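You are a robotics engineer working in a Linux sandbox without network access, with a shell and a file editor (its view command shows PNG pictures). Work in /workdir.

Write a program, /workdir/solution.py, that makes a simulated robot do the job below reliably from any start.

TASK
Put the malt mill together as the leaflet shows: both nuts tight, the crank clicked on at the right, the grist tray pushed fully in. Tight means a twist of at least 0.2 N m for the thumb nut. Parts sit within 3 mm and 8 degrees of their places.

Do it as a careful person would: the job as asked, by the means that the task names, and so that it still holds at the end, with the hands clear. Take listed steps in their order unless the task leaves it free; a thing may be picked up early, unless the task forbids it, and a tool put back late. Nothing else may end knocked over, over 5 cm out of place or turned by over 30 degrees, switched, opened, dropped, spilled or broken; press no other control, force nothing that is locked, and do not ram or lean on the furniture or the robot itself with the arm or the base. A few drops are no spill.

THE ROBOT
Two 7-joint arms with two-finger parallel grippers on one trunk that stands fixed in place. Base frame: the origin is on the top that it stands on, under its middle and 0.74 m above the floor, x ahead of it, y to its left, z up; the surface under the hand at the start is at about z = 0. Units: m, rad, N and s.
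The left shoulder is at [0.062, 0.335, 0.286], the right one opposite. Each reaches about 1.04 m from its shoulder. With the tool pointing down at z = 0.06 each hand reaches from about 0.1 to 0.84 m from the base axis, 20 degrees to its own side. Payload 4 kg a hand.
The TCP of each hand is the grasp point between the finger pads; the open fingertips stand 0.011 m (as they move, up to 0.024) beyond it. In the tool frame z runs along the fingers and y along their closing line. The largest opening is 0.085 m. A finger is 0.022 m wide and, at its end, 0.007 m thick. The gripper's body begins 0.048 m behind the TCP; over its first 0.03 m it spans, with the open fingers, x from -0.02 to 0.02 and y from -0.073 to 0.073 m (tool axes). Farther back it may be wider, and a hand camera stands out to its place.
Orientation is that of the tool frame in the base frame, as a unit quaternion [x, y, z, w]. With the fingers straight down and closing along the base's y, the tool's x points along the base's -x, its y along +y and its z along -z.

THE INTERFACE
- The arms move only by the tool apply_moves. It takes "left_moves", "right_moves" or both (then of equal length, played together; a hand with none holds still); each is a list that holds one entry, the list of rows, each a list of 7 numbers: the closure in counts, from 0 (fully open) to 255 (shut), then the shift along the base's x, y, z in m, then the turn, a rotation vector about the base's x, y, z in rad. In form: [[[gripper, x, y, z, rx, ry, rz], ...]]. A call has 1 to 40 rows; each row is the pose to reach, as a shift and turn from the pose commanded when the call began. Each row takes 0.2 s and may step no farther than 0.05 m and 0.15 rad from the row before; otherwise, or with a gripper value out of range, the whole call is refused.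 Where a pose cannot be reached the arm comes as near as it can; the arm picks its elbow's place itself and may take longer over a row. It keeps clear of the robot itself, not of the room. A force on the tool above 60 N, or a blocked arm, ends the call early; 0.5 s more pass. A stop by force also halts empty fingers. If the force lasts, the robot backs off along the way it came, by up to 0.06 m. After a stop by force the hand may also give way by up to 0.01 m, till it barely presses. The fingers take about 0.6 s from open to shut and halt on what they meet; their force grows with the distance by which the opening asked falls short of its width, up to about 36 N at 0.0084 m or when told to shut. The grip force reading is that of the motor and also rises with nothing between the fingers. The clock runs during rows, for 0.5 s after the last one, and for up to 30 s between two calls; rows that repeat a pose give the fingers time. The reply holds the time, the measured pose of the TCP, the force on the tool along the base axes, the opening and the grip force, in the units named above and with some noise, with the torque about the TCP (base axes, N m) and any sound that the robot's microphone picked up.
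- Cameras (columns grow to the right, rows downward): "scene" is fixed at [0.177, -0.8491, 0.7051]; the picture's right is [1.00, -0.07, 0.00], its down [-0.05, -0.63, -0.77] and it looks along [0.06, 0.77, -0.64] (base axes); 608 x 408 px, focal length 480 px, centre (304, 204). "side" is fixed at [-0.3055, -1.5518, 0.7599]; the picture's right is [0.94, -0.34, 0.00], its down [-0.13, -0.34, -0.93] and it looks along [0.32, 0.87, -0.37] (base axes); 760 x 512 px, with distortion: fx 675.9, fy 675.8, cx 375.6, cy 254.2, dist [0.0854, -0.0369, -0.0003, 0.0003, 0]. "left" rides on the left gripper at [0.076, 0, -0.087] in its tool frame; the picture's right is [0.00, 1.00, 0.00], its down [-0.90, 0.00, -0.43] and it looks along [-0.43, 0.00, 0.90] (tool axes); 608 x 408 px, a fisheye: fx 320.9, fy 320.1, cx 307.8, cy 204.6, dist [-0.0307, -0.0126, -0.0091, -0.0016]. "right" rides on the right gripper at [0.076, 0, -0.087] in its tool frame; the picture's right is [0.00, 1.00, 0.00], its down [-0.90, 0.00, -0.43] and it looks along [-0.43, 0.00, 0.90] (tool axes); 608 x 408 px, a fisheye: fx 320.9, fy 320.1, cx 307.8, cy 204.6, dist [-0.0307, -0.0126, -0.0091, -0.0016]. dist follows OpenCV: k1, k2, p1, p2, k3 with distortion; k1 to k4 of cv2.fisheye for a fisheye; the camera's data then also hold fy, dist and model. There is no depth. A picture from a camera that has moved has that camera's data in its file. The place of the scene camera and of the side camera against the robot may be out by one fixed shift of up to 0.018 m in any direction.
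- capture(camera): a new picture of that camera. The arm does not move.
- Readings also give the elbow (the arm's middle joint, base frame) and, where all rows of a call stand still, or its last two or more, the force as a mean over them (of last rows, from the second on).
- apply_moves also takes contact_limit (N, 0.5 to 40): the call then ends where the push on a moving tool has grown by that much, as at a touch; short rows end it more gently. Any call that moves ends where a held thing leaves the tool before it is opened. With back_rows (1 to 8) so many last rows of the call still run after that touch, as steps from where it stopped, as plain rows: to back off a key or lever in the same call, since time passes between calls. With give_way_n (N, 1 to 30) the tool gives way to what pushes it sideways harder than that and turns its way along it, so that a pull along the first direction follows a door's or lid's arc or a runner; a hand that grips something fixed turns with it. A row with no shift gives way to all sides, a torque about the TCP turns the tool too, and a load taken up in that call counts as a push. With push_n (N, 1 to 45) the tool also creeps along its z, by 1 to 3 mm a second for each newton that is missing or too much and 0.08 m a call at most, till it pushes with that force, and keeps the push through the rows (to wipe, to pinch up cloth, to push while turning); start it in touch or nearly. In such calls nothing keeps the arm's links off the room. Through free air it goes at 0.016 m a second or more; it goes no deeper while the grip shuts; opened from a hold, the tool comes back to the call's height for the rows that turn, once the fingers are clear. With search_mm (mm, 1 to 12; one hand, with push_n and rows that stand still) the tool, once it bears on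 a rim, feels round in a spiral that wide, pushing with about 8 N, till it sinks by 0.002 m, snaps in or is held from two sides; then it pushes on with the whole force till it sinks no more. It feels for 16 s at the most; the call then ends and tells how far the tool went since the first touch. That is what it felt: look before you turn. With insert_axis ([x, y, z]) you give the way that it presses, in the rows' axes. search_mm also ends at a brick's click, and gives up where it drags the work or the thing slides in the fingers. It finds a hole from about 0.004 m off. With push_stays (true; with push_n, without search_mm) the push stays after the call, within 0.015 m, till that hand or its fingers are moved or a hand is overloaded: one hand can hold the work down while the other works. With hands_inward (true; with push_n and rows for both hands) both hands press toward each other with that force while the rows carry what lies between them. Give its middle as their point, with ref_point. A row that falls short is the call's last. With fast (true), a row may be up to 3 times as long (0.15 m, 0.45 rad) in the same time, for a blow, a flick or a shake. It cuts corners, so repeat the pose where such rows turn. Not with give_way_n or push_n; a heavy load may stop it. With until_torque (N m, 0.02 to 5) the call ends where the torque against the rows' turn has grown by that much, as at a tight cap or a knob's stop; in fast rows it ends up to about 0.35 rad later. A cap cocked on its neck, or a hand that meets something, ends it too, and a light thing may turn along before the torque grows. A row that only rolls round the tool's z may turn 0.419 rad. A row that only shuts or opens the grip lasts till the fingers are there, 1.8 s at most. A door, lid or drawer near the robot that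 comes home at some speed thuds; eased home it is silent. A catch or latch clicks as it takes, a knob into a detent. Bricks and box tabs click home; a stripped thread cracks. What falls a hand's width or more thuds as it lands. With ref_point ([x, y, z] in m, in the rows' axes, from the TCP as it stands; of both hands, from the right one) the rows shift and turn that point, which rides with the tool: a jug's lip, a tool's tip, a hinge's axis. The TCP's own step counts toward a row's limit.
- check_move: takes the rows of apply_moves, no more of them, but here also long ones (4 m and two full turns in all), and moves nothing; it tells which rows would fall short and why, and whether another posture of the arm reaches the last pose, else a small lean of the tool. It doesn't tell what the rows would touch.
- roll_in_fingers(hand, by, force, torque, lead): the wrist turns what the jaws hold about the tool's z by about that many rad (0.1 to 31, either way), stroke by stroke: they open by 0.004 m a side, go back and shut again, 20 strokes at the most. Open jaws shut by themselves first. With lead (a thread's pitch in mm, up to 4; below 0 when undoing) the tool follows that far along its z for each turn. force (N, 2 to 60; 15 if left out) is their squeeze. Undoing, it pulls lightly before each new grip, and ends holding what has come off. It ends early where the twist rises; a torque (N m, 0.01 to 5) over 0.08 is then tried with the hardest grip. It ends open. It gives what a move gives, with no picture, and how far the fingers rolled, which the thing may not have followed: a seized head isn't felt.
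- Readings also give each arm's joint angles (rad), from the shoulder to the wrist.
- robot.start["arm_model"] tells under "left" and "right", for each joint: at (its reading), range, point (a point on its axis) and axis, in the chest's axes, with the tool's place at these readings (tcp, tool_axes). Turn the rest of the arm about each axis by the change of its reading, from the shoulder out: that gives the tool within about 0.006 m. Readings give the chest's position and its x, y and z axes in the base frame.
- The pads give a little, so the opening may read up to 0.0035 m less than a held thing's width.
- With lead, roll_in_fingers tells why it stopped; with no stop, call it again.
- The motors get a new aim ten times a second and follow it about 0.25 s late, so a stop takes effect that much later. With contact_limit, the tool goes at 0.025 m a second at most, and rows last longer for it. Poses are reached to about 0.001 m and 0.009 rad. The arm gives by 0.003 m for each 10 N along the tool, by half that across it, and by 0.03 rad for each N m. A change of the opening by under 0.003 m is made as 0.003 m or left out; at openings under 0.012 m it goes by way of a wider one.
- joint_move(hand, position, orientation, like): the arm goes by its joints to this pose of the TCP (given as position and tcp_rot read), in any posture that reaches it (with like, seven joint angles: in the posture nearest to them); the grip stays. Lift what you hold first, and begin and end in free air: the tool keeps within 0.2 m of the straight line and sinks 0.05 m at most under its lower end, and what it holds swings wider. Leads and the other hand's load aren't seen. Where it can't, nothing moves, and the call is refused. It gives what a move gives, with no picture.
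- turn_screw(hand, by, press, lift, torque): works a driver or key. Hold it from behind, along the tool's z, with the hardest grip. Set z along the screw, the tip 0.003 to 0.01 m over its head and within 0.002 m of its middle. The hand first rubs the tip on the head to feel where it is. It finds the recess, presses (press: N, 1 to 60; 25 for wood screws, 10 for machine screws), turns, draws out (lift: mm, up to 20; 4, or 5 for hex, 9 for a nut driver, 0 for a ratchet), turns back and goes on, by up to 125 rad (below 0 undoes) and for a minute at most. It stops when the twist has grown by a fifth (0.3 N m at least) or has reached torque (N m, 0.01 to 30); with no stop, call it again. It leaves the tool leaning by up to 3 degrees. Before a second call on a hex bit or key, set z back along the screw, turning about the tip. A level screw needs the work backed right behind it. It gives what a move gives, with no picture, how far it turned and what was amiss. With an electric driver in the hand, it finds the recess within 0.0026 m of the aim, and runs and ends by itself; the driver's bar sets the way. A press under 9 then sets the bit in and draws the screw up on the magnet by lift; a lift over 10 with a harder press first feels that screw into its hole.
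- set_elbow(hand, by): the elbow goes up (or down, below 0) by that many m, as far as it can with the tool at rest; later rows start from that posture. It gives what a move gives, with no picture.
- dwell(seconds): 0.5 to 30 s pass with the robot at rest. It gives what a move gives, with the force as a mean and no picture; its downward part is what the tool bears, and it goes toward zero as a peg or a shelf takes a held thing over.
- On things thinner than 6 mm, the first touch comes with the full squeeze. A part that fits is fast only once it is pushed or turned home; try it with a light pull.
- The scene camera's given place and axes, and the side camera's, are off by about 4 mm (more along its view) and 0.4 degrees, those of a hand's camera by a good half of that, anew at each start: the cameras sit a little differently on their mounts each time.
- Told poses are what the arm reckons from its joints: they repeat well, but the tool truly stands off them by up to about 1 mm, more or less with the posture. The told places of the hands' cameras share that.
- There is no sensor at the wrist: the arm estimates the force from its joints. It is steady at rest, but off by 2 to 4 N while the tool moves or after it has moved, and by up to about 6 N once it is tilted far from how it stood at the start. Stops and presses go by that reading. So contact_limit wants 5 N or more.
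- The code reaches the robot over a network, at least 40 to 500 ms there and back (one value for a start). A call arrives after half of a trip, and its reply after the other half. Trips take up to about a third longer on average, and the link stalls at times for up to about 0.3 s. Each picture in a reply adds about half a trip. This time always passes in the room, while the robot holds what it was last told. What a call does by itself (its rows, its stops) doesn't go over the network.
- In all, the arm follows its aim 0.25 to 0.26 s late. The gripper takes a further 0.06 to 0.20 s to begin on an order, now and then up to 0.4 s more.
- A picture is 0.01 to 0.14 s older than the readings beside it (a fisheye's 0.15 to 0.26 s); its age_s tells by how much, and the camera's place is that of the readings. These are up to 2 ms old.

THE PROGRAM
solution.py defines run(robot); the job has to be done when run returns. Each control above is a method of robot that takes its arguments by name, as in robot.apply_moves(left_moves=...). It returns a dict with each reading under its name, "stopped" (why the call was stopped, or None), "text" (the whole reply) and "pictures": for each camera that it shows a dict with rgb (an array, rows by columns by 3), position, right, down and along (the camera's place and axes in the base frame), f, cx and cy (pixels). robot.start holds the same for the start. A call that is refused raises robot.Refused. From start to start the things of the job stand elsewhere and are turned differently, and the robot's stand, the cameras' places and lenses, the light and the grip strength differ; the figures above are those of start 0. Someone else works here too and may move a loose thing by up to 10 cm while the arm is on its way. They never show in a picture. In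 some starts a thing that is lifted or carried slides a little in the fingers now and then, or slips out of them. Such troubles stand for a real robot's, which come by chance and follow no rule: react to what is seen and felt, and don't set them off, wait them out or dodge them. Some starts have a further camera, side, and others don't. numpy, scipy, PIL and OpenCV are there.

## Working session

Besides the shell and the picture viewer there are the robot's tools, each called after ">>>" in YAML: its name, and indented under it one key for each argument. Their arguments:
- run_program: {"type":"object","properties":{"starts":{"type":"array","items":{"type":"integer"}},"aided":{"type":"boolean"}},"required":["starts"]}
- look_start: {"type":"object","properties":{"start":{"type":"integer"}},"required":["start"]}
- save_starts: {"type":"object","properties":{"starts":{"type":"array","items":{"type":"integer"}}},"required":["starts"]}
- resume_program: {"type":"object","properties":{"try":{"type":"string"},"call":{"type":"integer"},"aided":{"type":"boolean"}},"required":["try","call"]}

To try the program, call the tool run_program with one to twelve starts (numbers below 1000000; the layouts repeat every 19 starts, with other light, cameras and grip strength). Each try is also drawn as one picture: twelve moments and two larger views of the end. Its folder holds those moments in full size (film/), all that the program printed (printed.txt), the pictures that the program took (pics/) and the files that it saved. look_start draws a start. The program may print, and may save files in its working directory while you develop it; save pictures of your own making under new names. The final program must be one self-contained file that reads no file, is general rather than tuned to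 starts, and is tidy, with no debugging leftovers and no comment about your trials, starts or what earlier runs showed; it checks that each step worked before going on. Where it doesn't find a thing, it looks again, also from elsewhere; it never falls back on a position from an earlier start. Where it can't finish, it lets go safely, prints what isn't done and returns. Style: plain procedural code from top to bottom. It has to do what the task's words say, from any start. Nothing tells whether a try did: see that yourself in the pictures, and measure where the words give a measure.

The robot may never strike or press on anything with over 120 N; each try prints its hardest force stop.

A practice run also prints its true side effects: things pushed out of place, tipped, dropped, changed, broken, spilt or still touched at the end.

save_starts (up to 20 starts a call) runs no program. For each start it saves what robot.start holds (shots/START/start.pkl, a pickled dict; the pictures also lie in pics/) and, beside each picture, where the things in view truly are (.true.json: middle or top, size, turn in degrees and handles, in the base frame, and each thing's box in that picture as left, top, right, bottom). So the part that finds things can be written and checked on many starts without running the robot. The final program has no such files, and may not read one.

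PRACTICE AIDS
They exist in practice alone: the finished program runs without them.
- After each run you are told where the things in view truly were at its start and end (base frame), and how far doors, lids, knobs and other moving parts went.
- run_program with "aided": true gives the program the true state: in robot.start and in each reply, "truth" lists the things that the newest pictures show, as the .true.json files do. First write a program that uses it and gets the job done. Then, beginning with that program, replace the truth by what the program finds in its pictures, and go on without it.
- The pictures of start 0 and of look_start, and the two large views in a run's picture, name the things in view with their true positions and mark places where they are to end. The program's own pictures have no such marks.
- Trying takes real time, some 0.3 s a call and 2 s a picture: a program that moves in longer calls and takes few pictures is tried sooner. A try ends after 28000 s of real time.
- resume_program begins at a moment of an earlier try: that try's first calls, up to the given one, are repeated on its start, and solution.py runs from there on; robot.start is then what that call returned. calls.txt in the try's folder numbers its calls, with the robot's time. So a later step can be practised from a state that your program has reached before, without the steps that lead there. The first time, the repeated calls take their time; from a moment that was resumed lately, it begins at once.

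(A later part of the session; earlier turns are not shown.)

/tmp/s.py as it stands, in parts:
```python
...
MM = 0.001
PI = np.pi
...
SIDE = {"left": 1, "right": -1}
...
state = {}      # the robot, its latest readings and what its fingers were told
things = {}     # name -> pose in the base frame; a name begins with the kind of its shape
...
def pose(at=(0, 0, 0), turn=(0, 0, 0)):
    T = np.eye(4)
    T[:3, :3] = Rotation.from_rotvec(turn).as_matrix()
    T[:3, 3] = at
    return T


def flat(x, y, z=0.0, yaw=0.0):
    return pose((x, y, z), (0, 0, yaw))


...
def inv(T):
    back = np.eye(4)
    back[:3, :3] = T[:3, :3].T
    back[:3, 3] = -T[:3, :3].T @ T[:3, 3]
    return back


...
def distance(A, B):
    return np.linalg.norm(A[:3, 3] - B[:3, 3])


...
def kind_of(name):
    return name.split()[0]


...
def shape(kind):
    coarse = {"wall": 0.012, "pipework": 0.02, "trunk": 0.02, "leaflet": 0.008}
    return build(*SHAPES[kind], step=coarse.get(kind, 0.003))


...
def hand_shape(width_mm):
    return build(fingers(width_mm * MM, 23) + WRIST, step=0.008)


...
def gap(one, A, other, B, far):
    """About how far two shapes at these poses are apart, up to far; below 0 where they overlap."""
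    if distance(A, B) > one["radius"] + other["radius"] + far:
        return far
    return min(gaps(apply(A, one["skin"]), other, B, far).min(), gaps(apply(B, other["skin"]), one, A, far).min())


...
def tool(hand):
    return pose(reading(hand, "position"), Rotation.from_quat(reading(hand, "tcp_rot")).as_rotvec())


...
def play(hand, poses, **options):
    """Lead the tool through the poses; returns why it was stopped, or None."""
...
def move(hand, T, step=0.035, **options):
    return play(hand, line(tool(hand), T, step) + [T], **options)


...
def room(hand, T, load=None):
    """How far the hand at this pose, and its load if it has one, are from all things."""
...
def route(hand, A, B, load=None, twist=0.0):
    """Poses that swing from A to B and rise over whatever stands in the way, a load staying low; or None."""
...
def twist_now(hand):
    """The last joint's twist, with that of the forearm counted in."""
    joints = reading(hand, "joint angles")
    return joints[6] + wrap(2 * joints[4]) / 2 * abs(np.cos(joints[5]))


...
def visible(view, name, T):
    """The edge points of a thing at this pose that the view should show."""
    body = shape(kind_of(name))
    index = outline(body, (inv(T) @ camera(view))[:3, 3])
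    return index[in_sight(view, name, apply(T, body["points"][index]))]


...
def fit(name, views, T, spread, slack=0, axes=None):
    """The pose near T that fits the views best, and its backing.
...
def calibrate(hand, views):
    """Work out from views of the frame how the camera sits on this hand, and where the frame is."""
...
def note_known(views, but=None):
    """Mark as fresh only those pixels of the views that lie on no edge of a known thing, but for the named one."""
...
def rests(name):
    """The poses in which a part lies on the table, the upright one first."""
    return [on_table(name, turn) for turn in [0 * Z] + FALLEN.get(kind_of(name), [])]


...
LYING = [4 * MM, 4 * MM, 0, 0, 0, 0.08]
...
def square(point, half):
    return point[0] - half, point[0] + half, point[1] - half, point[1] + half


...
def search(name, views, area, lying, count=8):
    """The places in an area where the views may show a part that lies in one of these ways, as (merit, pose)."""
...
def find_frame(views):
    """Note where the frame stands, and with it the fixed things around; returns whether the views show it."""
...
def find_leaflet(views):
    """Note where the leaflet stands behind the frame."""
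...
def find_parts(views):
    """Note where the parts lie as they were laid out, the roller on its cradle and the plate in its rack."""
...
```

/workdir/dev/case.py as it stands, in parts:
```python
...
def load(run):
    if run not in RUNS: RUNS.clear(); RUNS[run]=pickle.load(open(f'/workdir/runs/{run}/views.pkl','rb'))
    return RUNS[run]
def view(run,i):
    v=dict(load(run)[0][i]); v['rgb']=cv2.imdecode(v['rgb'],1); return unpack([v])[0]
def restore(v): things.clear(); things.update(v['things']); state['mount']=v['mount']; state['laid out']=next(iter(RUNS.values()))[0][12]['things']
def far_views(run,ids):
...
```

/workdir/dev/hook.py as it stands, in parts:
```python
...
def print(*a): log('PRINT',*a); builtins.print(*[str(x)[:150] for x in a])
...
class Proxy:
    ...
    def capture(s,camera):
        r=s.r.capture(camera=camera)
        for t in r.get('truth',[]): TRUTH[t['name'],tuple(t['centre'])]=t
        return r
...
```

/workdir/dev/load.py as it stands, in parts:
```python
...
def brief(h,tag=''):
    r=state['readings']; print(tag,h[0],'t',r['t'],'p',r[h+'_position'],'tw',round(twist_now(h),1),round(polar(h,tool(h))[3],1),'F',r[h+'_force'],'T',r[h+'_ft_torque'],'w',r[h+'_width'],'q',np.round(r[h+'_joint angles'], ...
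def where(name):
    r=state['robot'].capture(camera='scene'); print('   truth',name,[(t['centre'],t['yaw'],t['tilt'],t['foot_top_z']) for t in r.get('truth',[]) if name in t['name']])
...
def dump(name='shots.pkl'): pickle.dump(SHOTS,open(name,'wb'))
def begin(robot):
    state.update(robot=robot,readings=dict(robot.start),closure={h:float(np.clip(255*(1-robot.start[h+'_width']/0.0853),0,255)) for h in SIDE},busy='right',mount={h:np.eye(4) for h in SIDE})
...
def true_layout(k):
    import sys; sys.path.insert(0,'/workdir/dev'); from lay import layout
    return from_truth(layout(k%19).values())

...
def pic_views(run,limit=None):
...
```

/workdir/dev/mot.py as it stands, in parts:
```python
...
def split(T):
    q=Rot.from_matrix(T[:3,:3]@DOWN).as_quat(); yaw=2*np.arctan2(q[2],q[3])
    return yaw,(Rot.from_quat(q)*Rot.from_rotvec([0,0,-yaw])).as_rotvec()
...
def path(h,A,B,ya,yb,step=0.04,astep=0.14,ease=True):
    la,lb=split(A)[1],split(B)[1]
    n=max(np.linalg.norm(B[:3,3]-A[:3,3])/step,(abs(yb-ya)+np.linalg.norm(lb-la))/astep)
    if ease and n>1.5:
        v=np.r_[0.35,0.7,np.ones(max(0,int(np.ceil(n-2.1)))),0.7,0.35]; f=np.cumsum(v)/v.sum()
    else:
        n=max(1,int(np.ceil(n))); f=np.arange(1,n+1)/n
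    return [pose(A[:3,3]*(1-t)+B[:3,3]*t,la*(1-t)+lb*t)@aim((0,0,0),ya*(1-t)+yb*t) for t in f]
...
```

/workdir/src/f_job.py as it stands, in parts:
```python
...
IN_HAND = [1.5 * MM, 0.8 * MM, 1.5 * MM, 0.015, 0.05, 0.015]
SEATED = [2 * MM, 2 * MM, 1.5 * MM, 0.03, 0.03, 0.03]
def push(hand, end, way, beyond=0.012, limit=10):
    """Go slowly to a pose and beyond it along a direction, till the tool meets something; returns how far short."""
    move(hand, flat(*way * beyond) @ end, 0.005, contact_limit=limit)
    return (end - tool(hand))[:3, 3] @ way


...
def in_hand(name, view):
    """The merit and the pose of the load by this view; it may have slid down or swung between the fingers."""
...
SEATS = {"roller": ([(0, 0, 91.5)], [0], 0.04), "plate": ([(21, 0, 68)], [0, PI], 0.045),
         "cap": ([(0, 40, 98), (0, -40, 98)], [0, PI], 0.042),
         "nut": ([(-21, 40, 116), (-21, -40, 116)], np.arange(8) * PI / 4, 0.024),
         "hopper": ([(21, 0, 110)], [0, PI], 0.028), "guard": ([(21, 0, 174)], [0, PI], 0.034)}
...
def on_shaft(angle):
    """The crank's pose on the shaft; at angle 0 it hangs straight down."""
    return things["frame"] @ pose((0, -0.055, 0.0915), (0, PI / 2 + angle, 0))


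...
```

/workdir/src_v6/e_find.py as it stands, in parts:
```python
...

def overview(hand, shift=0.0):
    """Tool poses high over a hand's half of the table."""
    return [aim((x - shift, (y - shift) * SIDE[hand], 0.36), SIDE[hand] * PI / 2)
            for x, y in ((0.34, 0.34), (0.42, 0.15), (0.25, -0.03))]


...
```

View /workdir/pics/v216.png

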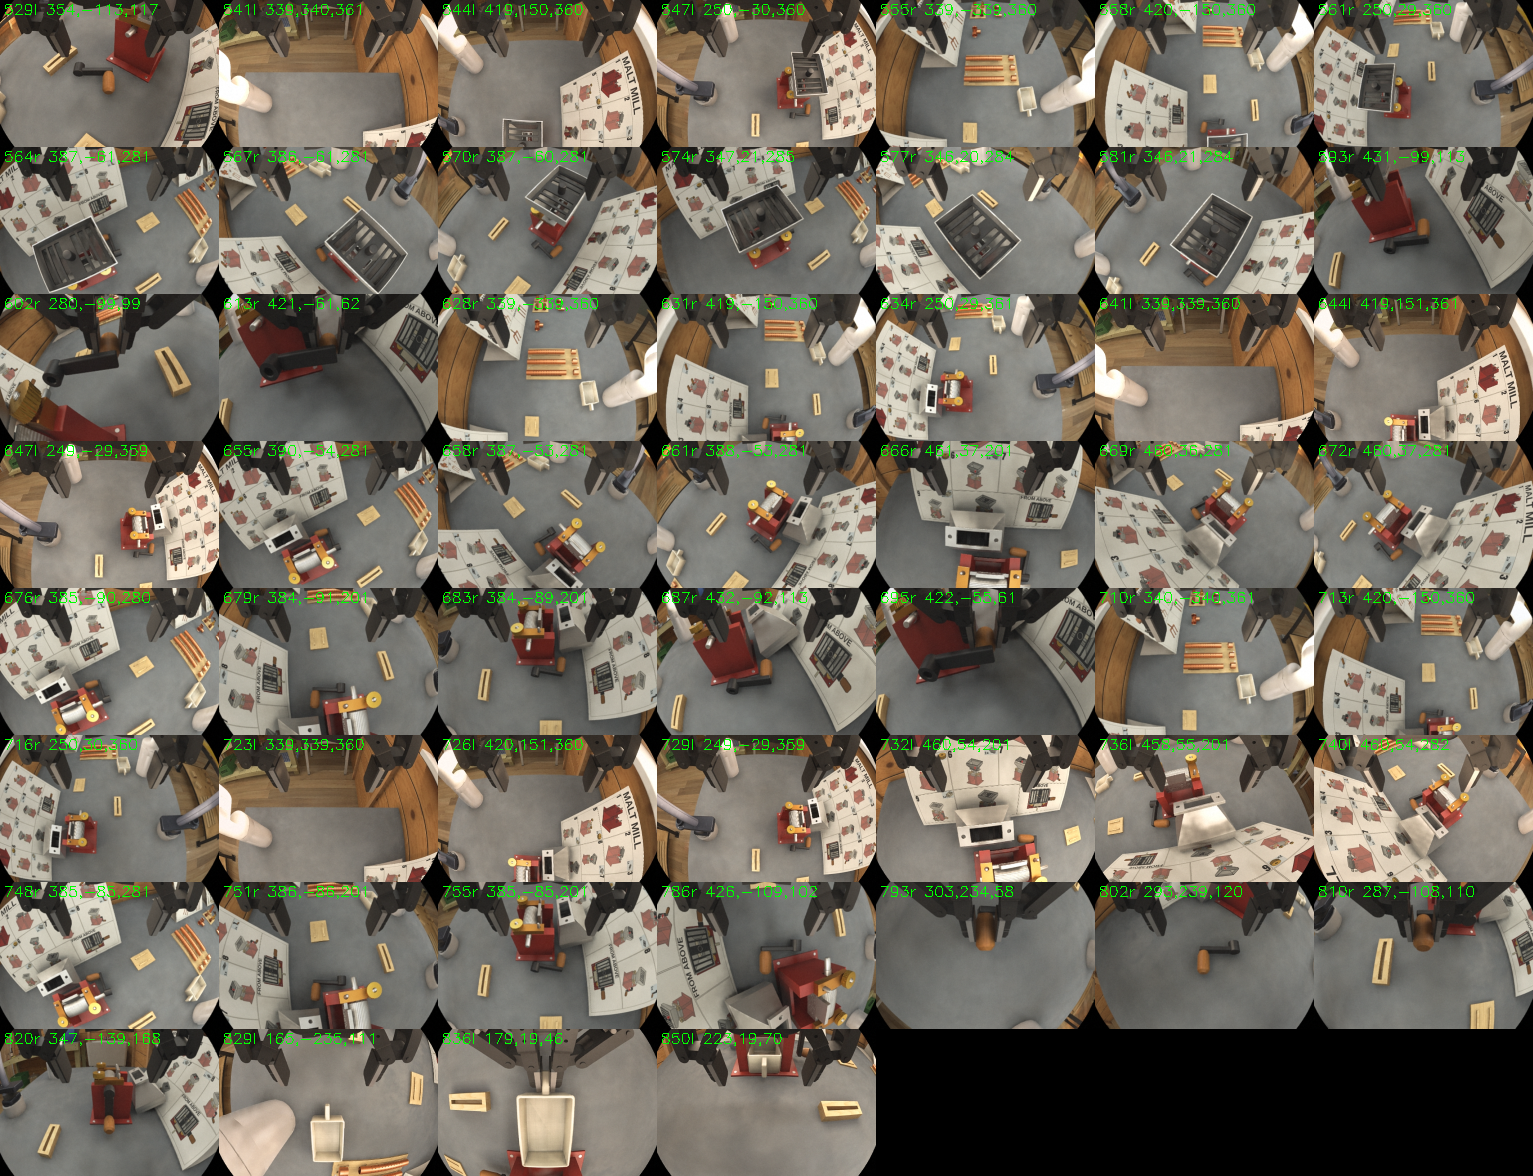

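View /workdir/pics/v215.png

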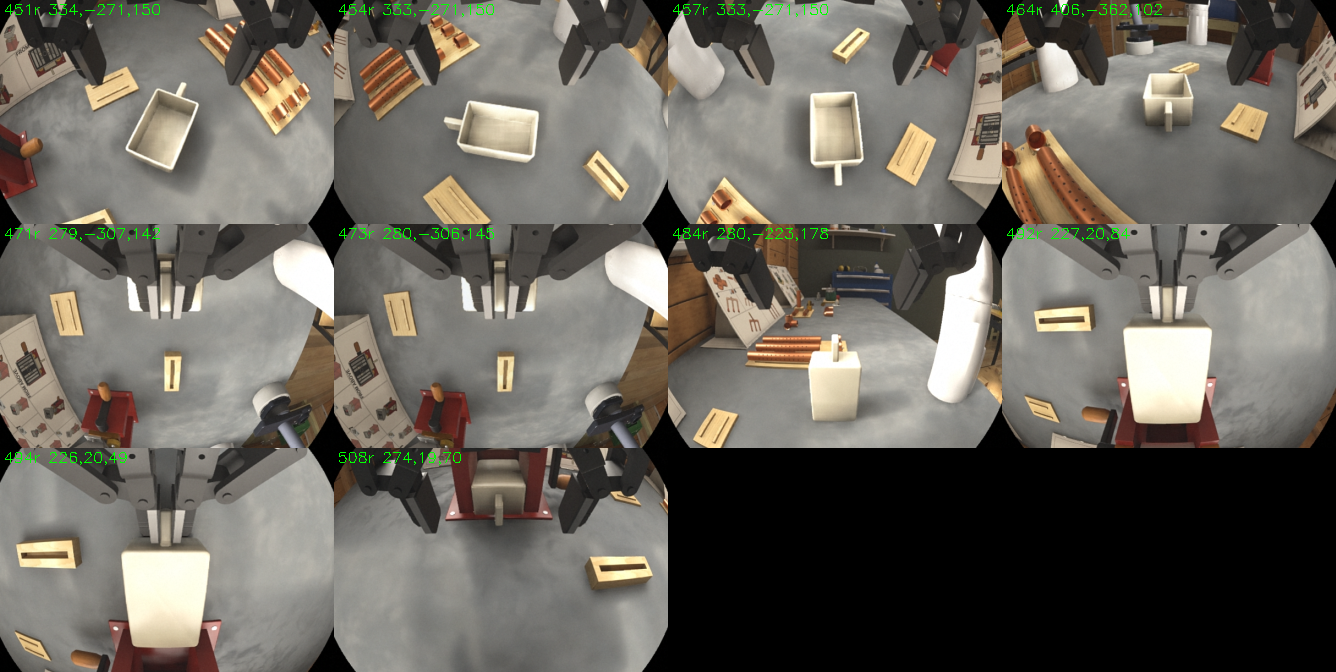

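```bash
cd /workdir; cat src/c_vis.py | sed -n 1,271p
```

```text
# ---------------------------------------------------------------- seeing

def look(hand):
    """A new picture of a hand's camera, with the hand as it stands."""
    view = dict(state["robot"].capture(camera=hand)["pictures"][hand])
    axes = Rotation.from_matrix(np.stack([view["right"], view["down"], view["along"]], 1))
    view.update(hand=hand, told=pose(view["position"], axes.as_rotvec()), tool=tool(hand),
                width=round(reading(hand, "width") / MM))
    view["image"] = cv2.GaussianBlur(view["rgb"].astype(np.float32), (0, 0), 0.6)
    view["fresh"] = np.ones(view["rgb"].shape[:2], np.float32)
    return view


def camera(view):
    return view["told"] @ state["mount"][view["hand"]]


def project(view, points):
    """Pixels of points in the frame of a fisheye camera."""
    radius = np.hypot(points[..., 0], points[..., 1]) + 1e-12
    angle = np.minimum(np.arctan2(radius, points[..., 2]), 1.3)
    scale = angle * np.polyval([*view["dist"][3::-1], 1.0], angle ** 2) / radius
    return np.stack([view["cx"] + view["f"] * scale * points[..., 0],
                     view["cy"] + view["fy"] * scale * points[..., 1]], -1)


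def pixels_of(view, points):
    return project(view, apply(inv(camera(view)), points))


def sample(image, pixels, how=cv2.INTER_LINEAR):
    return cv2.remap(image, pixels.astype(np.float32), None, how, borderMode=cv2.BORDER_REPLICATE)


def in_picture(view, pixels):
    height, width = view["rgb"].shape[:2]
    return (((pixels > 4) & (pixels < [width - 5, height - 5])).all(-1)
            & (np.hypot(pixels[..., 0] - view["cx"], pixels[..., 1] - view["cy"]) < 312))


def hidden(points, eye, planes):
    """Which points have one of these solids between them and the eye."""
    behind = np.zeros(len(points), bool)
    for p in planes:
        height, slope = points @ p[:, :3].T + p[:, 3] + 0.15 * MM, (eye - points) @ p[:, :3].T
        crossing = -height / np.where(abs(slope) < 1e-12, 1e-12, slope)
        enters, leaves = np.where(slope < 0, crossing, 0).max(1), np.where(slope >= 0, crossing, 1).min(1)
        behind |= enters.clip(0) < leaves.clip(None, 1)
    return behind


def outline(body, eye):
    """The edge points that a shape shows to an eye at this place in its frame."""
    sight = eye - body["points"]
    grazing = ((sight * body["one"]).sum(1) > 0) != ((sight * body["other"]).sum(1) > 0)
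    index = np.flatnonzero(body["sharp"] | grazing)
    return index[~hidden(body["points"][index], eye, body["planes"])]


def in_sight(view, name, points):
    """Which of these points the view shows, with neither the fingers nor any but the named thing before them."""
    eye = camera(view)
    seen = in_picture(view, pixels_of(view, points))
    rays = points - eye[:3, 3]
    rays /= np.linalg.norm(rays, axis=1, keepdims=True)
    others = [(shape(kind_of(other)), T) for other, T in things.items() if other not in (name, "wall")]
    for body, T in others + [(finger_shape(view["width"]), view["tool"])]:
        middle = apply(T, (body["low"] + body["high"]) / 2) - eye[:3, 3]
        near = seen & (middle @ middle - (rays @ middle) ** 2 < ((body["high"] - body["low"]) ** 2).sum() / 4)
        if near.any():
            seen[near] = ~hidden(apply(inv(T), points[near]), (inv(T) @ eye)[:3, 3], body["planes"])
    return seen


def visible(view, name, T):
    """The edge points of a thing at this pose that the view should show."""
    body = shape(kind_of(name))
    index = outline(body, (inv(T) @ camera(view))[:3, 3])
    return index[in_sight(view, name, apply(T, body["points"][index]))]


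def nearest_edges(view, points, along, reach, slack):
    """For points on lines in the camera's frame: the picture's edge within reach pixels, its normal and its weight.

    With slack, all points together are first slid by up to that many pixels to where they meet the most edges."""
    pixels = project(view, points)
    tangent = project(view, points + 1e-4 * along) - pixels
    tangent /= np.linalg.norm(tangent, axis=1, keepdims=True) + 1e-12
    normal = tangent[:, ::-1] * [1, -1]
    offsets = np.arange(-reach - slack - 1, reach + slack + 1.01, 0.5)
    across = pixels[:, None] + offsets[:, None] * normal[:, None]
    profile = sum(sample(view["image"], across + aside * tangent[:, None], cv2.INTER_CUBIC) for aside in (-2, 0, 2)) / 3
    slope = np.linalg.norm(profile[:, 2:] - profile[:, :-2], axis=2)
    before, here, after, offsets = slope[:, :-2], slope[:, 1:-1], slope[:, 2:], offsets[2:-2]
    peak = (here >= before) & (here > after) & (here > 2.5)
    weight = peak * here / (here + 10) * sample(view["fresh"], across[:, 2:-2])
    each, middle = np.arange(len(points)), np.zeros(len(points))
    if slack:
        slides = np.array([d for d in product(range(-slack, slack + 1), repeat=2) if np.hypot(*d) <= slack])
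        smeared = cv2.GaussianBlur(weight ** 2, (13, 1), 2.0)
        met = smeared[each, (2 * (slides @ normal.T - offsets[0])).round().astype(int)].sum(1)
        middle = normal @ slides[(met * (1 - 0.2 * (slides ** 2).sum(1) / slack ** 2)).argmax()]
    off = offsets - middle[:, None]
    weight *= abs(off) <= reach
    best = (weight * np.exp(-0.5 * (off / (0.6 * reach)) ** 2)).argmax(1)
    before, here, after, weight = (a[each, best] for a in (before, here, after, weight))
    shift = offsets[best] + 0.25 * (before - after) / np.minimum(before - 2 * here + after, -1e-6)
    return pixels + np.where(weight > 0, shift, 0)[:, None] * normal, normal, weight


def adjust(name, views, placed, spread, slack):
    """Tune unknowns, each about spread from 0, till the thing's edges lie on those of the views.

    placed(x, i) gives its pose for view i. Returns x and how well the edges are backed by the pictures (0 to 1)."""
    body, spread = shape(kind_of(name)), np.array(spread)
    x = np.zeros(len(spread))
    for count, reach in enumerate((6, 5, 4, 3, 2)):
        if count in (0, 2):
            seen = [visible(view, name, placed(x, i)) for i, view in enumerate(views)]
        if sum(map(len, seen)) < 12:
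            return x, 0.0
        misses, slopes, weights = [], [], []
        for i, (view, index) in enumerate(zip(views, seen)):
            if len(index):
                to_camera = [inv(camera(view)) @ placed(x + dx, i) for dx in np.eye(len(x) + 1, len(x), -1) * 1e-5]
                points = np.array([apply(T, body["points"][index]) for T in to_camera])
                found, normal, weight = nearest_edges(view, points[0], body["along"][index] @ to_camera[0][:3, :3].T,
                                                      reach, 0 if count else slack)
                miss = ((project(view, points) - found) * normal).sum(-1)
                misses.append(miss[0])
                slopes.append((miss[1:] - miss[0]).T / 1e-5)
                weights.append(weight)
        miss, slope, weight = map(np.concatenate, (misses, slopes, weights))
        trust = weight
        for _ in range(6):
            step = -np.linalg.solve(slope.T @ (slope * trust[:, None]) + np.diag(spread ** -2),
                                    slope.T @ (trust * miss) + x / spread ** 2)
            trust = weight / (1 + ((miss + slope @ step) / (0.25 * reach)) ** 2)
        x = x + step
    return x, float(np.mean(weight * np.exp(-0.5 * ((miss + slope @ step) / 0.7) ** 2)))


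def fit(name, views, T, spread, slack=0, axes=None):
    """The pose near T that fits the views best, and its backing.

    spread tells how far it may shift (m) along and turn (rad) about the given axes, else the base's through T."""
    axes = pose(T[:3, 3]) if axes is None else axes
    free = np.flatnonzero(spread)

    def placed(x, _=0):
        change = np.zeros(6)
        change[free] = x
        return axes @ pose(change[:3], change[3:]) @ inv(axes) @ T

    x, backing = adjust(name, views, placed, np.array(spread)[free], slack)
    return placed(x), backing


def match(name, view, T):
    """How well a view backs a thing's outline at this pose, the picture's upright and level edges counting alike."""
    body, index, to_camera = shape(kind_of(name)), visible(view, name, T), inv(camera(view)) @ T
    if len(index) < 12:
        return 0.0
    points = apply(to_camera, body["points"][index])
    found, normal, weight = nearest_edges(view, points, body["along"][index] @ to_camera[:3, :3].T, 3, 0)
    met = weight * np.exp(-0.5 * (np.linalg.norm(found - project(view, points), axis=1) / 1.3) ** 2)
    return float(np.sqrt(np.prod(met @ normal ** 2 / (normal ** 2).sum(0))))


def calibrate(hand, views):
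    """Work out from views of the frame how the camera sits on this hand, and where the frame is."""
    def mill(x):
        return things["frame"] @ flat(*x[6:10])

    def placed(x, i):
        told = views[i]["told"]
        eye = pose(x[10 + 3 * i:13 + 3 * i]) @ told @ state["mount"][hand] @ pose(x[:3], x[3:6])
        return camera(views[i]) @ inv(eye) @ mill(x)

    spread = [3 * MM] * 3 + [0.005] * 3 + [5 * MM, 5 * MM, 0.1 * MM, 0.02] + [0.05 * MM] * 3 * len(views)
    x, backing = adjust("frame", views, placed, spread, 28)
    state["mount"][hand] = state["mount"][hand] @ pose(x[:3], x[3:6])
    things["frame"] = mill(x)
    return backing


def note_changes(view, before):
    """Mark as fresh only those pixels of a view that differ from an earlier one from the same place."""
    table = apply(flat(*camera(view)[:2, 3]), list(product((-0.2, 0, 0.2), (-0.2, 0, 0.2), [0])))
    warp = cv2.findHomography(pixels_of(before, table), pixels_of(view, table))[0]
    now, then = (np.log(cv2.GaussianBlur(v["image"], (0, 0), 1.0) + 25) for v in (view, before))
    then = cv2.warpPerspective(then, warp, now.shape[1::-1], borderMode=cv2.BORDER_REPLICATE)
    then += np.median(now - then, (0, 1))
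    change = np.maximum(now - cv2.dilate(then, None), cv2.erode(then, None) - now).max(2)
    view["fresh"] = cv2.dilate(np.clip((change - 0.04) / 0.08, 0, 1), None, iterations=2)


def note_known(views, but=None):
    """Mark as fresh only those pixels of the views that lie on no edge of a known thing, but for the named one."""
    for view in views:
        view["fresh"][:] = 1
        for name in set(things) - {but}:
            body, index = shape(kind_of(name)), visible(view, name, things[name])
            ends = body["points"][index, None] + np.array([[-2 * MM], [2 * MM]]) * body["along"][index, None]
            strokes = pixels_of(view, apply(things[name], ends)).round().astype(np.int32)
            cv2.polylines(view["fresh"], strokes, False, 0, 3)


def edge_map(name, views, xs, ys, z):
    """The fresh edges that the views agree on in the plane at this height, as six terms to be weighed by terms_for."""
    grid = np.stack([*np.meshgrid(xs, ys, indexing="ij"), np.full((len(xs), len(ys)), z)], -1)
    total, count = 0, 0.4
    for view in views:
        sight, pixels = camera(view)[:3, 3] - grid, pixels_of(view, grid)
        slant = (sight[..., :1] - 1j * sight[..., 1:2]) / np.maximum(sight[..., 2:], 0.05)
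        blur = np.clip(0.4 * CELL * view["f"] / max(sight[0, 0, 2], 0.1), 0.5, 3)
        image = np.log(sample(cv2.GaussianBlur(view["image"], (0, 0), blur), pixels) + 25)
        seen = in_sight(view, name, grid[::2, ::2].reshape(-1, 3)).reshape(grid[::2, ::2].shape[:2])
        seen = cv2.erode(np.kron(seen, np.ones((2, 2), np.float32)), None)[:len(xs), :len(ys), None]
        edges = ((cv2.Sobel(image, -1, 1, 0) - 1j * cv2.Sobel(image, -1, 0, 1)) ** 2).mean(2, keepdims=True)
        edges *= seen * sample(view["fresh"], pixels)[..., None] / (abs(edges) + 0.02)
        total, count = total + edges * np.dstack([np.ones_like(slant), slant, slant ** 2]), count + seen
    return cv2.GaussianBlur((total / count).astype(np.complex64).view(np.float32), (0, 0), 0.6)


def terms_for(direction):
    """The weights that turn an edge map into the strength of the edges along this direction."""
    level, up = (direction[0] + 1j * direction[1]) / np.linalg.norm(direction), direction[2] / np.linalg.norm(direction)
    return np.complex64([level ** 2, -2 * up * level, up ** 2]).view(np.float32)


def candidates(name, lying, views, area, yaws, count, lift=0.0):
    """Scored poses in the area (x from, to, y from, to) at which the thing matches the views' edges best.

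    Each pose in lying is turned by the yaws and raised by up to lift, and gives that count of them."""
    @lru_cache(None)
    def strength(*direction):
        return (100 * space @ terms_for(direction)).clip(-100, 100).astype(np.int16).ravel()

    body, marks, lengths, found = shape(kind_of(name)), [], [], []
    for rest in lying:
        index = outline(body, apply(inv(rest), (0, 0, 2.0)))
        level = 1 - (body["along"][index] @ rest[2, :3]) ** 2
        index = index[np.argsort(-level * np.random.default_rng(0).uniform(0.3, 1, len(index)))[:100]]
        marks.append((apply(rest, body["points"][index]) / [CELL, CELL, LAYER], body["along"][index] @ rest[:3, :3].T))
        lengths.append(level.sum())
    every, lifts = np.vstack([points for points, _ in marks]), round(lift / LAYER) + 1
    rim = int(np.hypot(every[:, 0], every[:, 1]).max()) + 2
    xs, ys = (np.arange(low - rim * CELL, high + rim * CELL, CELL) for low, high in (area[:2], area[2:]))
    layers = {int(layer) + up for layer in set(every[:, 2].round()) for up in range(lifts)}
    space = np.zeros((max(layers) + 2, len(xs), len(ys), 6), np.float32)
    for layer in layers:
        space[layer] = edge_map(name, views, xs, ys, layer * LAYER)
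    for rest, (points, along), length in zip(lying, marks, lengths):
        scores = np.zeros((len(yaws), lifts * len(xs) * len(ys)), np.int16)
        for score, yaw in zip(scores, yaws):
            turn = flat(0, 0, 0, yaw)
            starts = (apply(turn, points).round().astype(int) + [rim, rim, 0]) @ [len(ys), 1, len(xs) * len(ys)]
            directions = (3 * apply(turn, along)).round()
            for start, direction in zip(starts, directions * np.sign(directions @ [1, 10, 100])[:, None]):
                score += strength(*direction)[start:start + len(score)]
        scores = scores.reshape(-1, lifts, len(xs), len(ys))[..., :-2 * rim, :-2 * rim]
        best = scores.max(0)
        for _ in range(count):
            up, i, j = np.unravel_index(best.argmax(), best.shape)
            T = flat(xs[i + rim], ys[j + rim], up * LAYER, yaws[scores[:, up, i, j].argmax()]) @ rest
            found.append((best[up, i, j] / 100 / (along[:, :2] ** 2).sum() * np.sqrt(length / max(lengths)), T))
            best[:, max(0, i - 5):i + 6, max(0, j - 5):j + 6] = -100
    return found
```

```bash
cd /workdir; python - <<'E'
import glob,os
caps=[l.split()[0] for l in open('runs/043_start216/calls.txt') if 'capture' in l]
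pics=sorted(int(os.path.basename(f).split('_')[0]) for f in glob.glob('runs/043_start216/pics/*.png') if not os.path.basename(f).startswith('000'))
print(len(caps),len(pics)); m=dict(zip(pics,caps)); print({p:m[p] for p in pics if 525<=p<=634})
a,b=int(m[593]),int(m[628]); print(' | '.join(l.strip().replace('apply_moves','am') for l in open('runs/043_start216/calls.txt').readlines()[a-1:b]))
import cv2,numpy as np
cv2.imwrite('pics/v.png',np.hstack([cv2.imread(f'runs/043_start216/pics/{i}_right.png')[::-1,::-1] for i in (593,602)]))
E
```

```text
119 119
{525: '469', 529: '473', 541: '485', 544: '488', 547: '491', 555: '498', 558: '501', 561: '504', 564: '507', 567: '510', 570: '513', 574: '517', 577: '520', 581: '523', 593: '535', 602: '543', 613: '554', 628: '568', 631: '571', 634: '574'}
535 1363.7 s capture | 536 1365.7 s am | 537 1367.7 s am | 538 1370.9 s am | 539 1372.4 s am | 540 1374.4 s am | 541 1383.0 s am | 542 1386.2 s am | 543 1386.6 s capture | 544 1388.5 s am | 545 1391.0 s am | 546 1407.7 s am | 547 1409.8 s am | 548 1412.1 s am | 549 1414.6 s am | 550 1417.6 s am | 551 1419.7 s check_move | 552 1427.5 s am | 553 1431.2 s am | 554 1431.8 s capture | 555 1433.5 s am | 556 1434.9 s am | 557 1436.3 s am | 558 1439.2 s am | 559 1440.7 s am | 560 1443.2 s am | 561 1449.4 s am | 562 1450.8 s am | 563 1452.5 s joint_move | 564 1453.8 s am | 565 1455.4 s am | 566 1455.9 s check_move | 567 1460.9 s am | 568 1461.4 s capture
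```

View /workdir/pics/v.png

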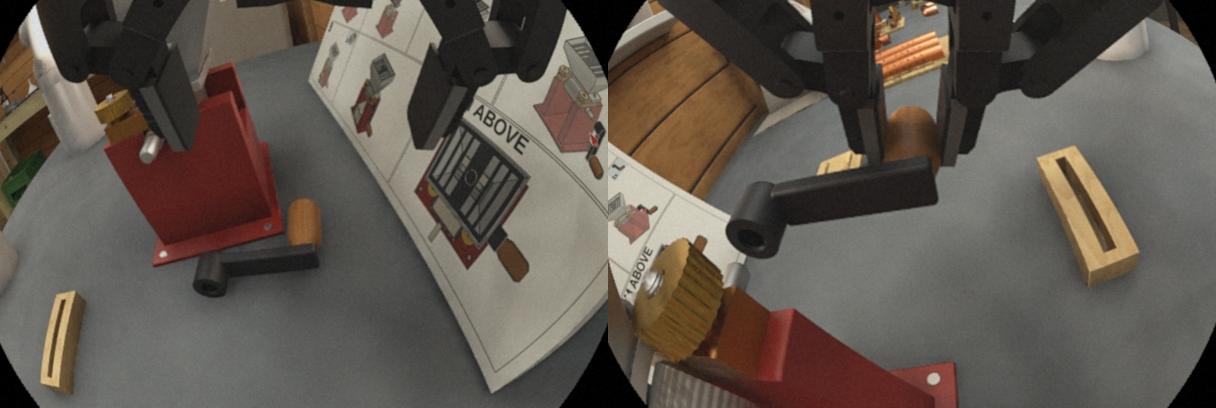

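```bash
cd /workdir; cat > /tmp/t6.py <<'E'
exec(open('/workdir/dev/load.py').read())
V={v['id']:v for v in pic_views('043_start216')}
things.clear(); things['frame']=f=flat(0.347,0.02)
things['hopper']=f@flat(0.021,0,0.11); things['guard']=f@flat(0.021,0,0.174); things['nut 1']=f@flat(-0.021,-0.04,0.11)
for i in (593,602,613,810):
    T=V[i]['tool']; print(i,T[:3,3],'z',T[:3,2].round(2),'x',T[:3,0].round(2))
    for dy in ((0,0.02,0.032,0.04,0.06) if i in(602,810) else (0,)):
        U=flat(0,dy)@T
        print('   dy',dy,{n:round(gap(hand_shape(22),U,shape(kind_of(n)),A,0.05)/MM,1) for n,A in things.items()})
E
python /tmp/t6.py
cat > solution.py <<'E'
exec(open('/workdir/dev/load.py').read())
def run(robot):
    begin(robot); brief('right','start'); where('hopper')
    T=tool('right'); state['closure']['right']=255.0
    for k in range(9):
        move('right',flat(0,0.005*(k+1))@T,0.005,contact_limit=20); r=state['readings']
        print(k,r['right_position'],r['right_force'],r.get('heard'),[(t['name'][:6],t['centre'],t['tilt']) for t in robot.capture(camera='scene').get('truth',[]) if t['name'][:3] in('hop','cra')])
E
```

```text
593 [ 0.4315 -0.0987  0.1129] z [-0.11  0.41 -0.9 ] x [-0.24 -0.89 -0.38]
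   dy 0 {'frame': np.float64(48.2), 'hopper': np.float64(30.3), 'guard': np.float64(35.3), 'nut 1': np.float64(50.0)}
602 [ 0.2796 -0.0993  0.0986] z [ 0.36 -0.38 -0.85] x [ 0.15  0.92 -0.35]
   dy 0 {'frame': np.float64(33.9), 'hopper': np.float64(6.1), 'guard': np.float64(11.8), 'nut 1': np.float64(28.7)}
   dy 0.02 {'frame': np.float64(21.3), 'hopper': np.float64(1.4), 'guard': np.float64(5.2), 'nut 1': np.float64(15.3)}
   dy 0.032 {'frame': np.float64(13.2), 'hopper': np.float64(1.4), 'guard': np.float64(5.2), 'nut 1': np.float64(6.9)}
   dy 0.04 {'frame': np.float64(8.1), 'hopper': np.float64(1.4), 'guard': np.float64(5.2), 'nut 1': np.float64(1.8)}
   dy 0.06 {'frame': np.float64(3.4), 'hopper': np.float64(1.4), 'guard': np.float64(5.2), 'nut 1': np.float64(1.4)}
613 [ 0.4206 -0.0612  0.0621] z [-0.09  0.4  -0.91] x [-0.25 -0.89 -0.37]
   dy 0 {'frame': np.float64(8.8), 'hopper': np.float64(6.5), 'guard': np.float64(13.1), 'nut 1': np.float64(41.2)}
810 [ 0.2869 -0.108   0.1102] z [-0. -0. -1.] x [ 0.01 -1.    0.  ]
   dy 0 {'frame': np.float64(50.0), 'hopper': np.float64(14.6), 'guard': np.float64(18.6), 'nut 1': np.float64(50.0)}
   dy 0.02 {'frame': np.float64(35.8), 'hopper': np.float64(12.2), 'guard': np.float64(18.4), 'nut 1': np.float64(32.0)}
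   dy 0.032 {'frame': np.float64(24.0), 'hopper': np.float64(6.8), 'guard': np.float64(14.1), 'nut 1': np.float64(20.1)}
   dy 0.04 {'frame': np.float64(21.6), 'hopper': np.float64(2.2), 'guard': np.float64(6.2), 'nut 1': np.float64(12.1)}
   dy 0.06 {'frame': np.float64(1.8), 'hopper': np.float64(-17.5), 'guard': np.float64(-13.6), 'nut 1': np.float64(-0.9)}
```

>>> resume_program:
  try: "043_start216"
  call: 544
  aided: true

```text
start 216: the program ran to its end; ended at 1413 s after 19 calls; force stops 0; side effects: mill crank is still touched; picture: runs/044_start216/film.png
truly, at the start (base frame, m): fluted roller middle [0.396, -0.241, 0.023], turned 180.0 degrees; crush plate middle [0.215, -0.11, 0.032], turned -90.0 degrees; bearing cap middle [0.161, 0.303, 0.006], turned -96.0 degrees; bearing cap middle [0.271, 0.142, 0.006], turned -166.0 degrees; hopper middle [0.491, 0.362, 0.042], turned -39.0 degrees; finger guard middle [0.159, 0.027, 0.014], turned -111.0 degrees; grist tray middle [0.174, -0.34, 0.02], turned -175.0 degrees; thumb nut middle [0.415, 0.131, 0.007], turned 142.0 degrees; thumb nut middle [0.339, 0.145, 0.007], turned -142.0 degrees; crank middle [0.313, -0.105, 0.011], turned 36.0 degrees; leaflet middle [0.578, 0.016, 0.133], turned -89.0 degrees
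truly, at the end (base frame, m): fluted roller middle [0.347, 0.01, 0.092], turned 180.0 degrees; crush plate middle [0.368, 0.02, 0.096], turned -90.0 degrees; bearing cap middle [0.347, 0.06, 0.104], turned 90.0 degrees; bearing cap middle [0.347, -0.02, 0.104], turned -90.0 degrees; hopper middle [0.367, 0.02, 0.152], turned 90.0 degrees; finger guard middle [0.367, 0.02, 0.188], turned -89.0 degrees; grist tray middle [0.174, -0.34, 0.02], turned -175.0 degrees; thumb nut middle [0.326, 0.06, 0.117], turned -116.0 degrees; thumb nut middle [0.326, -0.02, 0.117], turned 32.0 degrees; crank middle [0.317, -0.066, 0.085], turned 177.0 degrees; leaflet middle [0.578, 0.016, 0.133], turned -89.0 degrees; drilled pipe middle [0.342, -0.444, 0.017], turned -90.0 degrees; stop end middle [0.22, -0.445, 0.019], turned -90.0 degrees; drilled pipe middle [0.342, -0.494, 0.017], turned -90.0 degrees; stop end middle [0.22, -0.495, 0.019], turned -90.0 degrees
start r t 1388.5 p [0.281, -0.1013, 0.0984] tw -0.1 0.2 F [-1.0, -0.4, -0.6] T [0.22, -0.21, -0.11] w 0.0215 q [ 0.9  0.6 -0.5  2.1  0.9  1.1 -0.5]  
   truth hopper [([0.367, 0.02, 0.152], 90.0, 0, [0.11, 0.194])]
0 [0.2811, -0.0965, 0.0983] [-1.2, -1.7, 0.3] None [('hopper', [0.367, 0.02, 0.152], 0), ('crank', [0.318, -0.095, 0.085], 90)]
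1 [0.2811, -0.0915, 0.0987] [0.4, -1.1, 0.5] None [('hopper', [0.367, 0.02, 0.152], 0), ('crank', [0.318, -0.089, 0.085], 90)]
2 [0.2809, -0.0859, 0.0983] [-0.1, -1.3, -0.6] None [('hopper', [0.367, 0.02, 0.152], 0), ('crank', [0.318, -0.084, 0.085], 90)]
3 [0.2805, -0.0832, 0.0984] [-1.9, -4.6, 2.0] None [('hopper', [0.367, 0.02, 0.152], 0), ('crank', [0.318, -0.082, 0.085], 90)]
4 [0.2809, -0.0745, 0.0986] [-3.5, -3.1, 1.0] None [('hopper', [0.367, 0.02, 0.152], 0), ('crank', [0.318, -0.073, 0.086], 91)]
5 [0.2809, -0.0718, 0.0989] [-3.4, -3.1, 0.3] None [('hopper', [0.367, 0.02, 0.152], 0), ('crank', [0.318, -0.07, 0.086], 91)]
6 [0.2807, -0.0697, 0.0982] [-5.1, -9.2, 3.9] None [('hopper', [0.367, 0.02, 0.152], 0), ('crank', [0.318, -0.068, 0.085], 90)]
7 [0.2803, -0.0671, 0.0979] [-8.3, -18.7, 3.2] None [('hopper', [0.367, 0.02, 0.152], 0), ('crank', [0.317, -0.067, 0.085], 90)]
8 [0.2805, -0.0643, 0.0962] [-9.1, -30.9, 2.1] None [('hopper', [0.367, 0.02, 0.152], 0), ('crank', [0.317, -0.066, 0.085], 91)]
```

```bash
cd /workdir; python - <<'E'
import cv2,numpy as np
ims=[(255*(cv2.imread(f'runs/043_start216/pics/{i}_right.png')[::-1,::-1][:300,100:560]/255.)**0.6).astype(np.uint8) for i in (613,695)]
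cv2.imwrite('pics/v.png',np.hstack(ims))
E
```

```text
(no output)
```

View /workdir/pics/v.png

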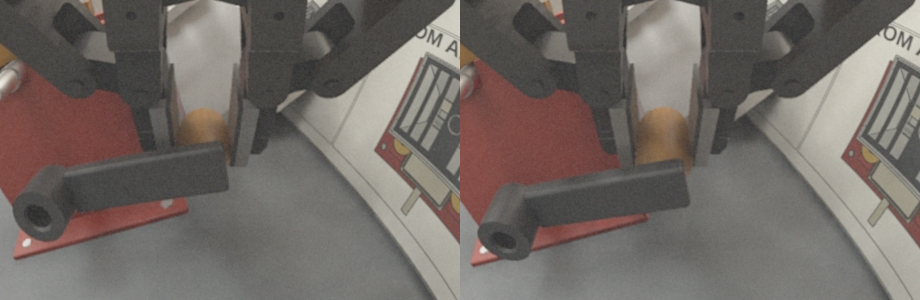

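```bash
cd /workdir; cat > solution.py <<'E'
exec(open('/workdir/dev/load.py').read())
def run(robot):
    begin(robot); hand='right'; state['closure'][hand]=255.0
    V={v['id']:v for v in pic_views('043_start216')}
    things.clear(); things['trunk']=np.eye(4); things['frame']=things['wall']=things['pipework']=f=flat(0.347,0.02)
    things.update({'hopper':f@flat(0.021,0,0.11),'guard':f@flat(0.021,0,0.174),'nut 1':f@flat(-0.021,-0.04,0.11),'cap 1':f@flat(0,-0.04,0.098),'roller':f@flat(0,0,0.0915),'leaflet':true_layout(216)['leaflet']})
    end=flat(0,0.032)@tool(hand); goal=on_shaft(PI/2-0.2)
    state['load']={'name':'crank','tool':inv(goal)@end,'width':0.0214,'open':39}; things['crank']=goal
    def say(k):
        r=state['readings']; print(k,r['right_position'],r['right_force'],r['right_width'],r.get('heard'),round(room(hand,tool(hand),state['load'])/MM,1),[(t['name'][:3],t['centre'],t['tilt']) for t in robot.capture(camera='scene').get('truth',[]) if t['name'][:3] in('hop','cra')])
    push(hand,end,Y); say('push')
    play(hand,[tool(hand)]*2,search_mm=3,push_n=10,insert_axis=[0,1,0]); say('search')
    for limit in (20,26,32): push(hand,tool(hand),Y,0.04,limit); say(limit)
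    move(hand,flat(0,-0.035)@tool(hand),0.005,contact_limit=20); say('back')
    poses=route(hand,tool(hand),V[613]['tool'],state['load'],twist_now(hand))
    for i in range(0,len(poses),4):
        play(hand,poses[i:i+4]); say(i)
E
```

```text
(no output)
```

>>> resume_program:
  try: "043_start216"
  call: 544
  aided: true

```text
start 216: the program crashed; ended at 1426 s after 12 calls; force stops 0; side effects: mill crank is still touched; picture: runs/045_start216/film.png
truly, at the start (base frame, m): fluted roller middle [0.396, -0.241, 0.023], turned 180.0 degrees; crush plate middle [0.215, -0.11, 0.032], turned -90.0 degrees; bearing cap middle [0.161, 0.303, 0.006], turned -96.0 degrees; bearing cap middle [0.271, 0.142, 0.006], turned -166.0 degrees; hopper middle [0.491, 0.362, 0.042], turned -39.0 degrees; finger guard middle [0.159, 0.027, 0.014], turned -111.0 degrees; grist tray middle [0.174, -0.34, 0.02], turned -175.0 degrees; thumb nut middle [0.415, 0.131, 0.007], turned 142.0 degrees; thumb nut middle [0.339, 0.145, 0.007], turned -142.0 degrees; crank middle [0.313, -0.105, 0.011], turned 36.0 degrees; leaflet middle [0.578, 0.016, 0.133], turned -89.0 degrees
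truly, at the end (base frame, m): fluted roller middle [0.347, 0.01, 0.092], turned 180.0 degrees; crush plate middle [0.368, 0.02, 0.096], turned -90.0 degrees; bearing cap middle [0.347, 0.06, 0.104], turned 90.0 degrees; bearing cap middle [0.347, -0.02, 0.104], turned -90.0 degrees; hopper middle [0.367, 0.02, 0.152], turned 90.0 degrees; finger guard middle [0.367, 0.02, 0.188], turned -89.0 degrees; grist tray middle [0.174, -0.34, 0.02], turned -175.0 degrees; thumb nut middle [0.326, 0.06, 0.117], turned -116.0 degrees; thumb nut middle [0.326, -0.02, 0.117], turned 32.0 degrees; crank middle [0.316, -0.101, 0.085], turned 177.0 degrees; leaflet middle [0.578, 0.016, 0.133], turned -89.0 degrees; stop end middle [0.22, -0.445, 0.019], turned -90.0 degrees; drilled pipe middle [0.342, -0.444, 0.017], turned -90.0 degrees; stop end middle [0.22, -0.495, 0.019], turned -90.0 degrees; drilled pipe middle [0.342, -0.494, 0.017], turned -90.0 degrees
push [0.28, -0.0823, 0.0984] [-0.5, -1.1, -0.2] 0.0215 None -5.1 [('hop', [0.367, 0.02, 0.152], 0), ('cra', [0.318, -0.081, 0.086], 91)]
search [0.2774, -0.0675, 0.1007] [5.1, -7.4, -6.7] 0.0215 None -9.2 [('hop', [0.367, 0.02, 0.152], 0), ('cra', [0.316, -0.067, 0.087], 90)]
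20 [0.2774, -0.0675, 0.1003] [-0.8, -2.5, -2.1] 0.0221 None -9.7 [('hop', [0.367, 0.02, 0.152], 0), ('cra', [0.316, -0.069, 0.087], 91)]
26 [0.2774, -0.0658, 0.0995] [-0.9, -3.7, 1.1] 0.0215 None -10.1 [('hop', [0.367, 0.02, 0.152], 0), ('cra', [0.316, -0.069, 0.086], 90)]
32 [0.2781, -0.0611, 0.0975] [-1.6, -4.7, -1.1] 0.0215 None -8.1 [('hop', [0.367, 0.02, 0.152], 0), ('cra', [0.316, -0.069, 0.085], 90)]
back [0.2779, -0.0938, 0.0975] [-0.3, 1.5, -0.9] 0.0215 None 2.1 [('hop', [0.367, 0.02, 0.152], 0), ('cra', [0.316, -0.101, 0.085], 91)]
Traceback (most recent call last):
  File "solution.py", line 16, in run
    for i in range(0,len(poses),4):
                     ~~~^^^^^^^
TypeError: object of type 'NoneType' has no len()
```

```bash
cd /workdir; cat > dev/replay.py <<'E'
# replay(run): survey of a self-contained try from its pictures (cached); returns its views by picture number
exec(open('/workdir/dev/load.py').read())
import os
def replay(run,seated=True):
    V=pic_views(run); f=f'/workdir/dev/cache_{run}.pkl'; things.clear(); hi=V[:6]
    if os.path.exists(f): laid,state['mount']=pickle.load(open(f,'rb')); things.update(laid)
    else:
        things['trunk']=np.eye(4); state['mount']={h:np.eye(4) for h in SIDE}
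        find_frame(hi); find_leaflet(hi); calibrate('right',hi[4:]+V[6:9]); calibrate('left',hi[1:3]+V[9:12]); find_leaflet(hi); find_parts(hi)
        laid=dict(things); pickle.dump((laid,state['mount']),open(f,'wb'))
    state['laid out']=laid; state['overview']=hi
    if seated:
        for n in list(things):
            if kind_of(n) in SEATS: things[n]=things['frame']@flat(*np.array(SEATS[kind_of(n)][0][n.endswith('2')])*MM*[1,1,110/116 if 'nut' in n else 1])
        things['crank']=on_shaft(0)
    return {v['id']:v for v in V}
FLIP=pose((0,0,0.04),PI*X)
E
cat > /tmp/t7.py <<'E'
exec(open('/workdir/dev/replay.py').read())
V=replay('043_start215'); things.pop('tray'); vs=[V[i] for i in (451,454,457)]; note_known(vs)
for m,T in search('tray',vs,square((0.333,-0.271),0.03),rests('tray'),2)[:6]: print('search',round(m,3),T[2].round(2),T[:2,3].round(3),round(fit('tray',vs,T,LYING)[1],3))
T=max((T for m,T in search('tray',vs,square((0.333,-0.271),0.03),rests('tray')[:1],2)),key=lambda T:fit('tray',vs,T,LYING)[1])
for w in (vs,vs[:1],vs[1:2],vs[2:],[V[464]]): print('true upright',[round(fit('tray',w,U,LYING,4)[1],2) for U in (T,T@FLIP)],[len(visible(w[0],'tray',U)) for U in (T,T@FLIP)])
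T=things['frame']@flat(0.001,0,0.004); print('seat, true flipped',[round(fit('tray',[V[508]],U,SEATED,8)[1],2) for U in (T,T@FLIP)])
V[494]['width']=8; T=things['frame']@flat(-0.099,0,0.01)
for U in (T,T@FLIP): things['tray']=U; m,W=in_hand('tray',V[494]); print('in hand, true flipped',round(m,2),round(fit('tray',[V[494]],W,IN_HAND)[1],2))
E
python /tmp/t7.py
cat > /tmp/t8.py <<'E'
exec(open('/workdir/dev/case.py').read().split("if __name__")[0])
FLIP=pose((0,0,0.04),PI*X); R={'pick':[],'hand':[],'seat':[],'hopper':[],'guard':[]}
for f in sorted(glob.glob('/workdir/runs/03[269]_*/views.pkl')):
    run=f.split('/')[-2]; Vs=load(run)[0]
    for i,w in enumerate(Vs):
        for name,T0,T,b in w['fits'][:1]:
            if name=='tray' and T[2,2]>0.95 and b>0.25:
                v=view(run,i); restore(v); k='hand' if v['width']<20 else 'seat' if distance(T,things['frame'])<0.01 else 'pick'
                a,c=(fit('tray',[v],U,LYING if k=='pick' else SEATED,4)[1] for U in (T,T@FLIP)); R[k].append((round(a/c,2),round(a,2),run[-3:]))
            if name=='guard' and T[2,3]>0.16 and w['width']>80:
                v=view(run,i); restore(v); things['guard']=T; R['guard'].append((round(b,2),run[-3:])); R['hopper'].append((round(fit('hopper',[v],things['hopper'],SEATED,8)[1],2),run[-3:]))
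for k,r in R.items(): r.sort(); print(k,len(r),r[:5],r[len(r)//2],r[-1])
E
python /tmp/t8.py
```

```text
search 0.322 [0. 0. 1. 0.] [ 0.335 -0.269] 0.533
search 0.302 [ 0.    0.   -1.    0.04] [ 0.335 -0.269] 0.546
search 0.243 [0. 0. 1. 0.] [ 0.335 -0.269] 0.482
search 0.242 [ 0.    0.   -1.    0.04] [ 0.335 -0.269] 0.519
search 0.065 [ 0.   -1.    0.    0.03] [ 0.342 -0.261] 0.268
search 0.052 [0.   1.   0.   0.03] [ 0.317 -0.281] 0.215
true upright [0.53, 0.55] [407, 363]
true upright [0.62, 0.65] [407, 363]
true upright [0.5, 0.59] [344, 320]
true upright [0.47, 0.55] [342, 335]
true upright [0.55, 0.63] [335, 327]
seat, true flipped [0.44, 0.6]
in hand, true flipped 0.4 0.35
in hand, true flipped 0.63 0.57
pick 80 [(0.82, 0.55, '195'), (0.87, 0.49, '153'), (0.87, 0.53, '187'), (0.88, 0.51, '175'), (0.9, 0.5, '191')] (0.95, 0.6, '192') (1.11, 0.64, '153')
hand 59 [(0.8, 0.59, '181'), (0.83, 0.38, '196'), (0.86, 0.36, '176'), (0.86, 0.39, '175'), (0.86, 0.47, '178')] (0.98, 0.36, '194') (1.09, 0.5, '191')
seat 38 [(0.78, 0.48, '192'), (0.8, 0.52, '184'), (0.81, 0.51, '179'), (0.81, 0.52, '192'), (0.84, 0.55, '175')] (0.94, 0.59, '196') (1.02, 0.7, '151')
hopper 36 [(0.46, '153'), (0.49, '178'), (0.49, '191'), (0.49, '217'), (0.5, '188')] (0.58, '189') (0.68, '180')
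guard 36 [(0.28, '175'), (0.32, '153'), (0.32, '191'), (0.33, '160'), (0.35, '185')] (0.41, '190') (0.52, '187')
```

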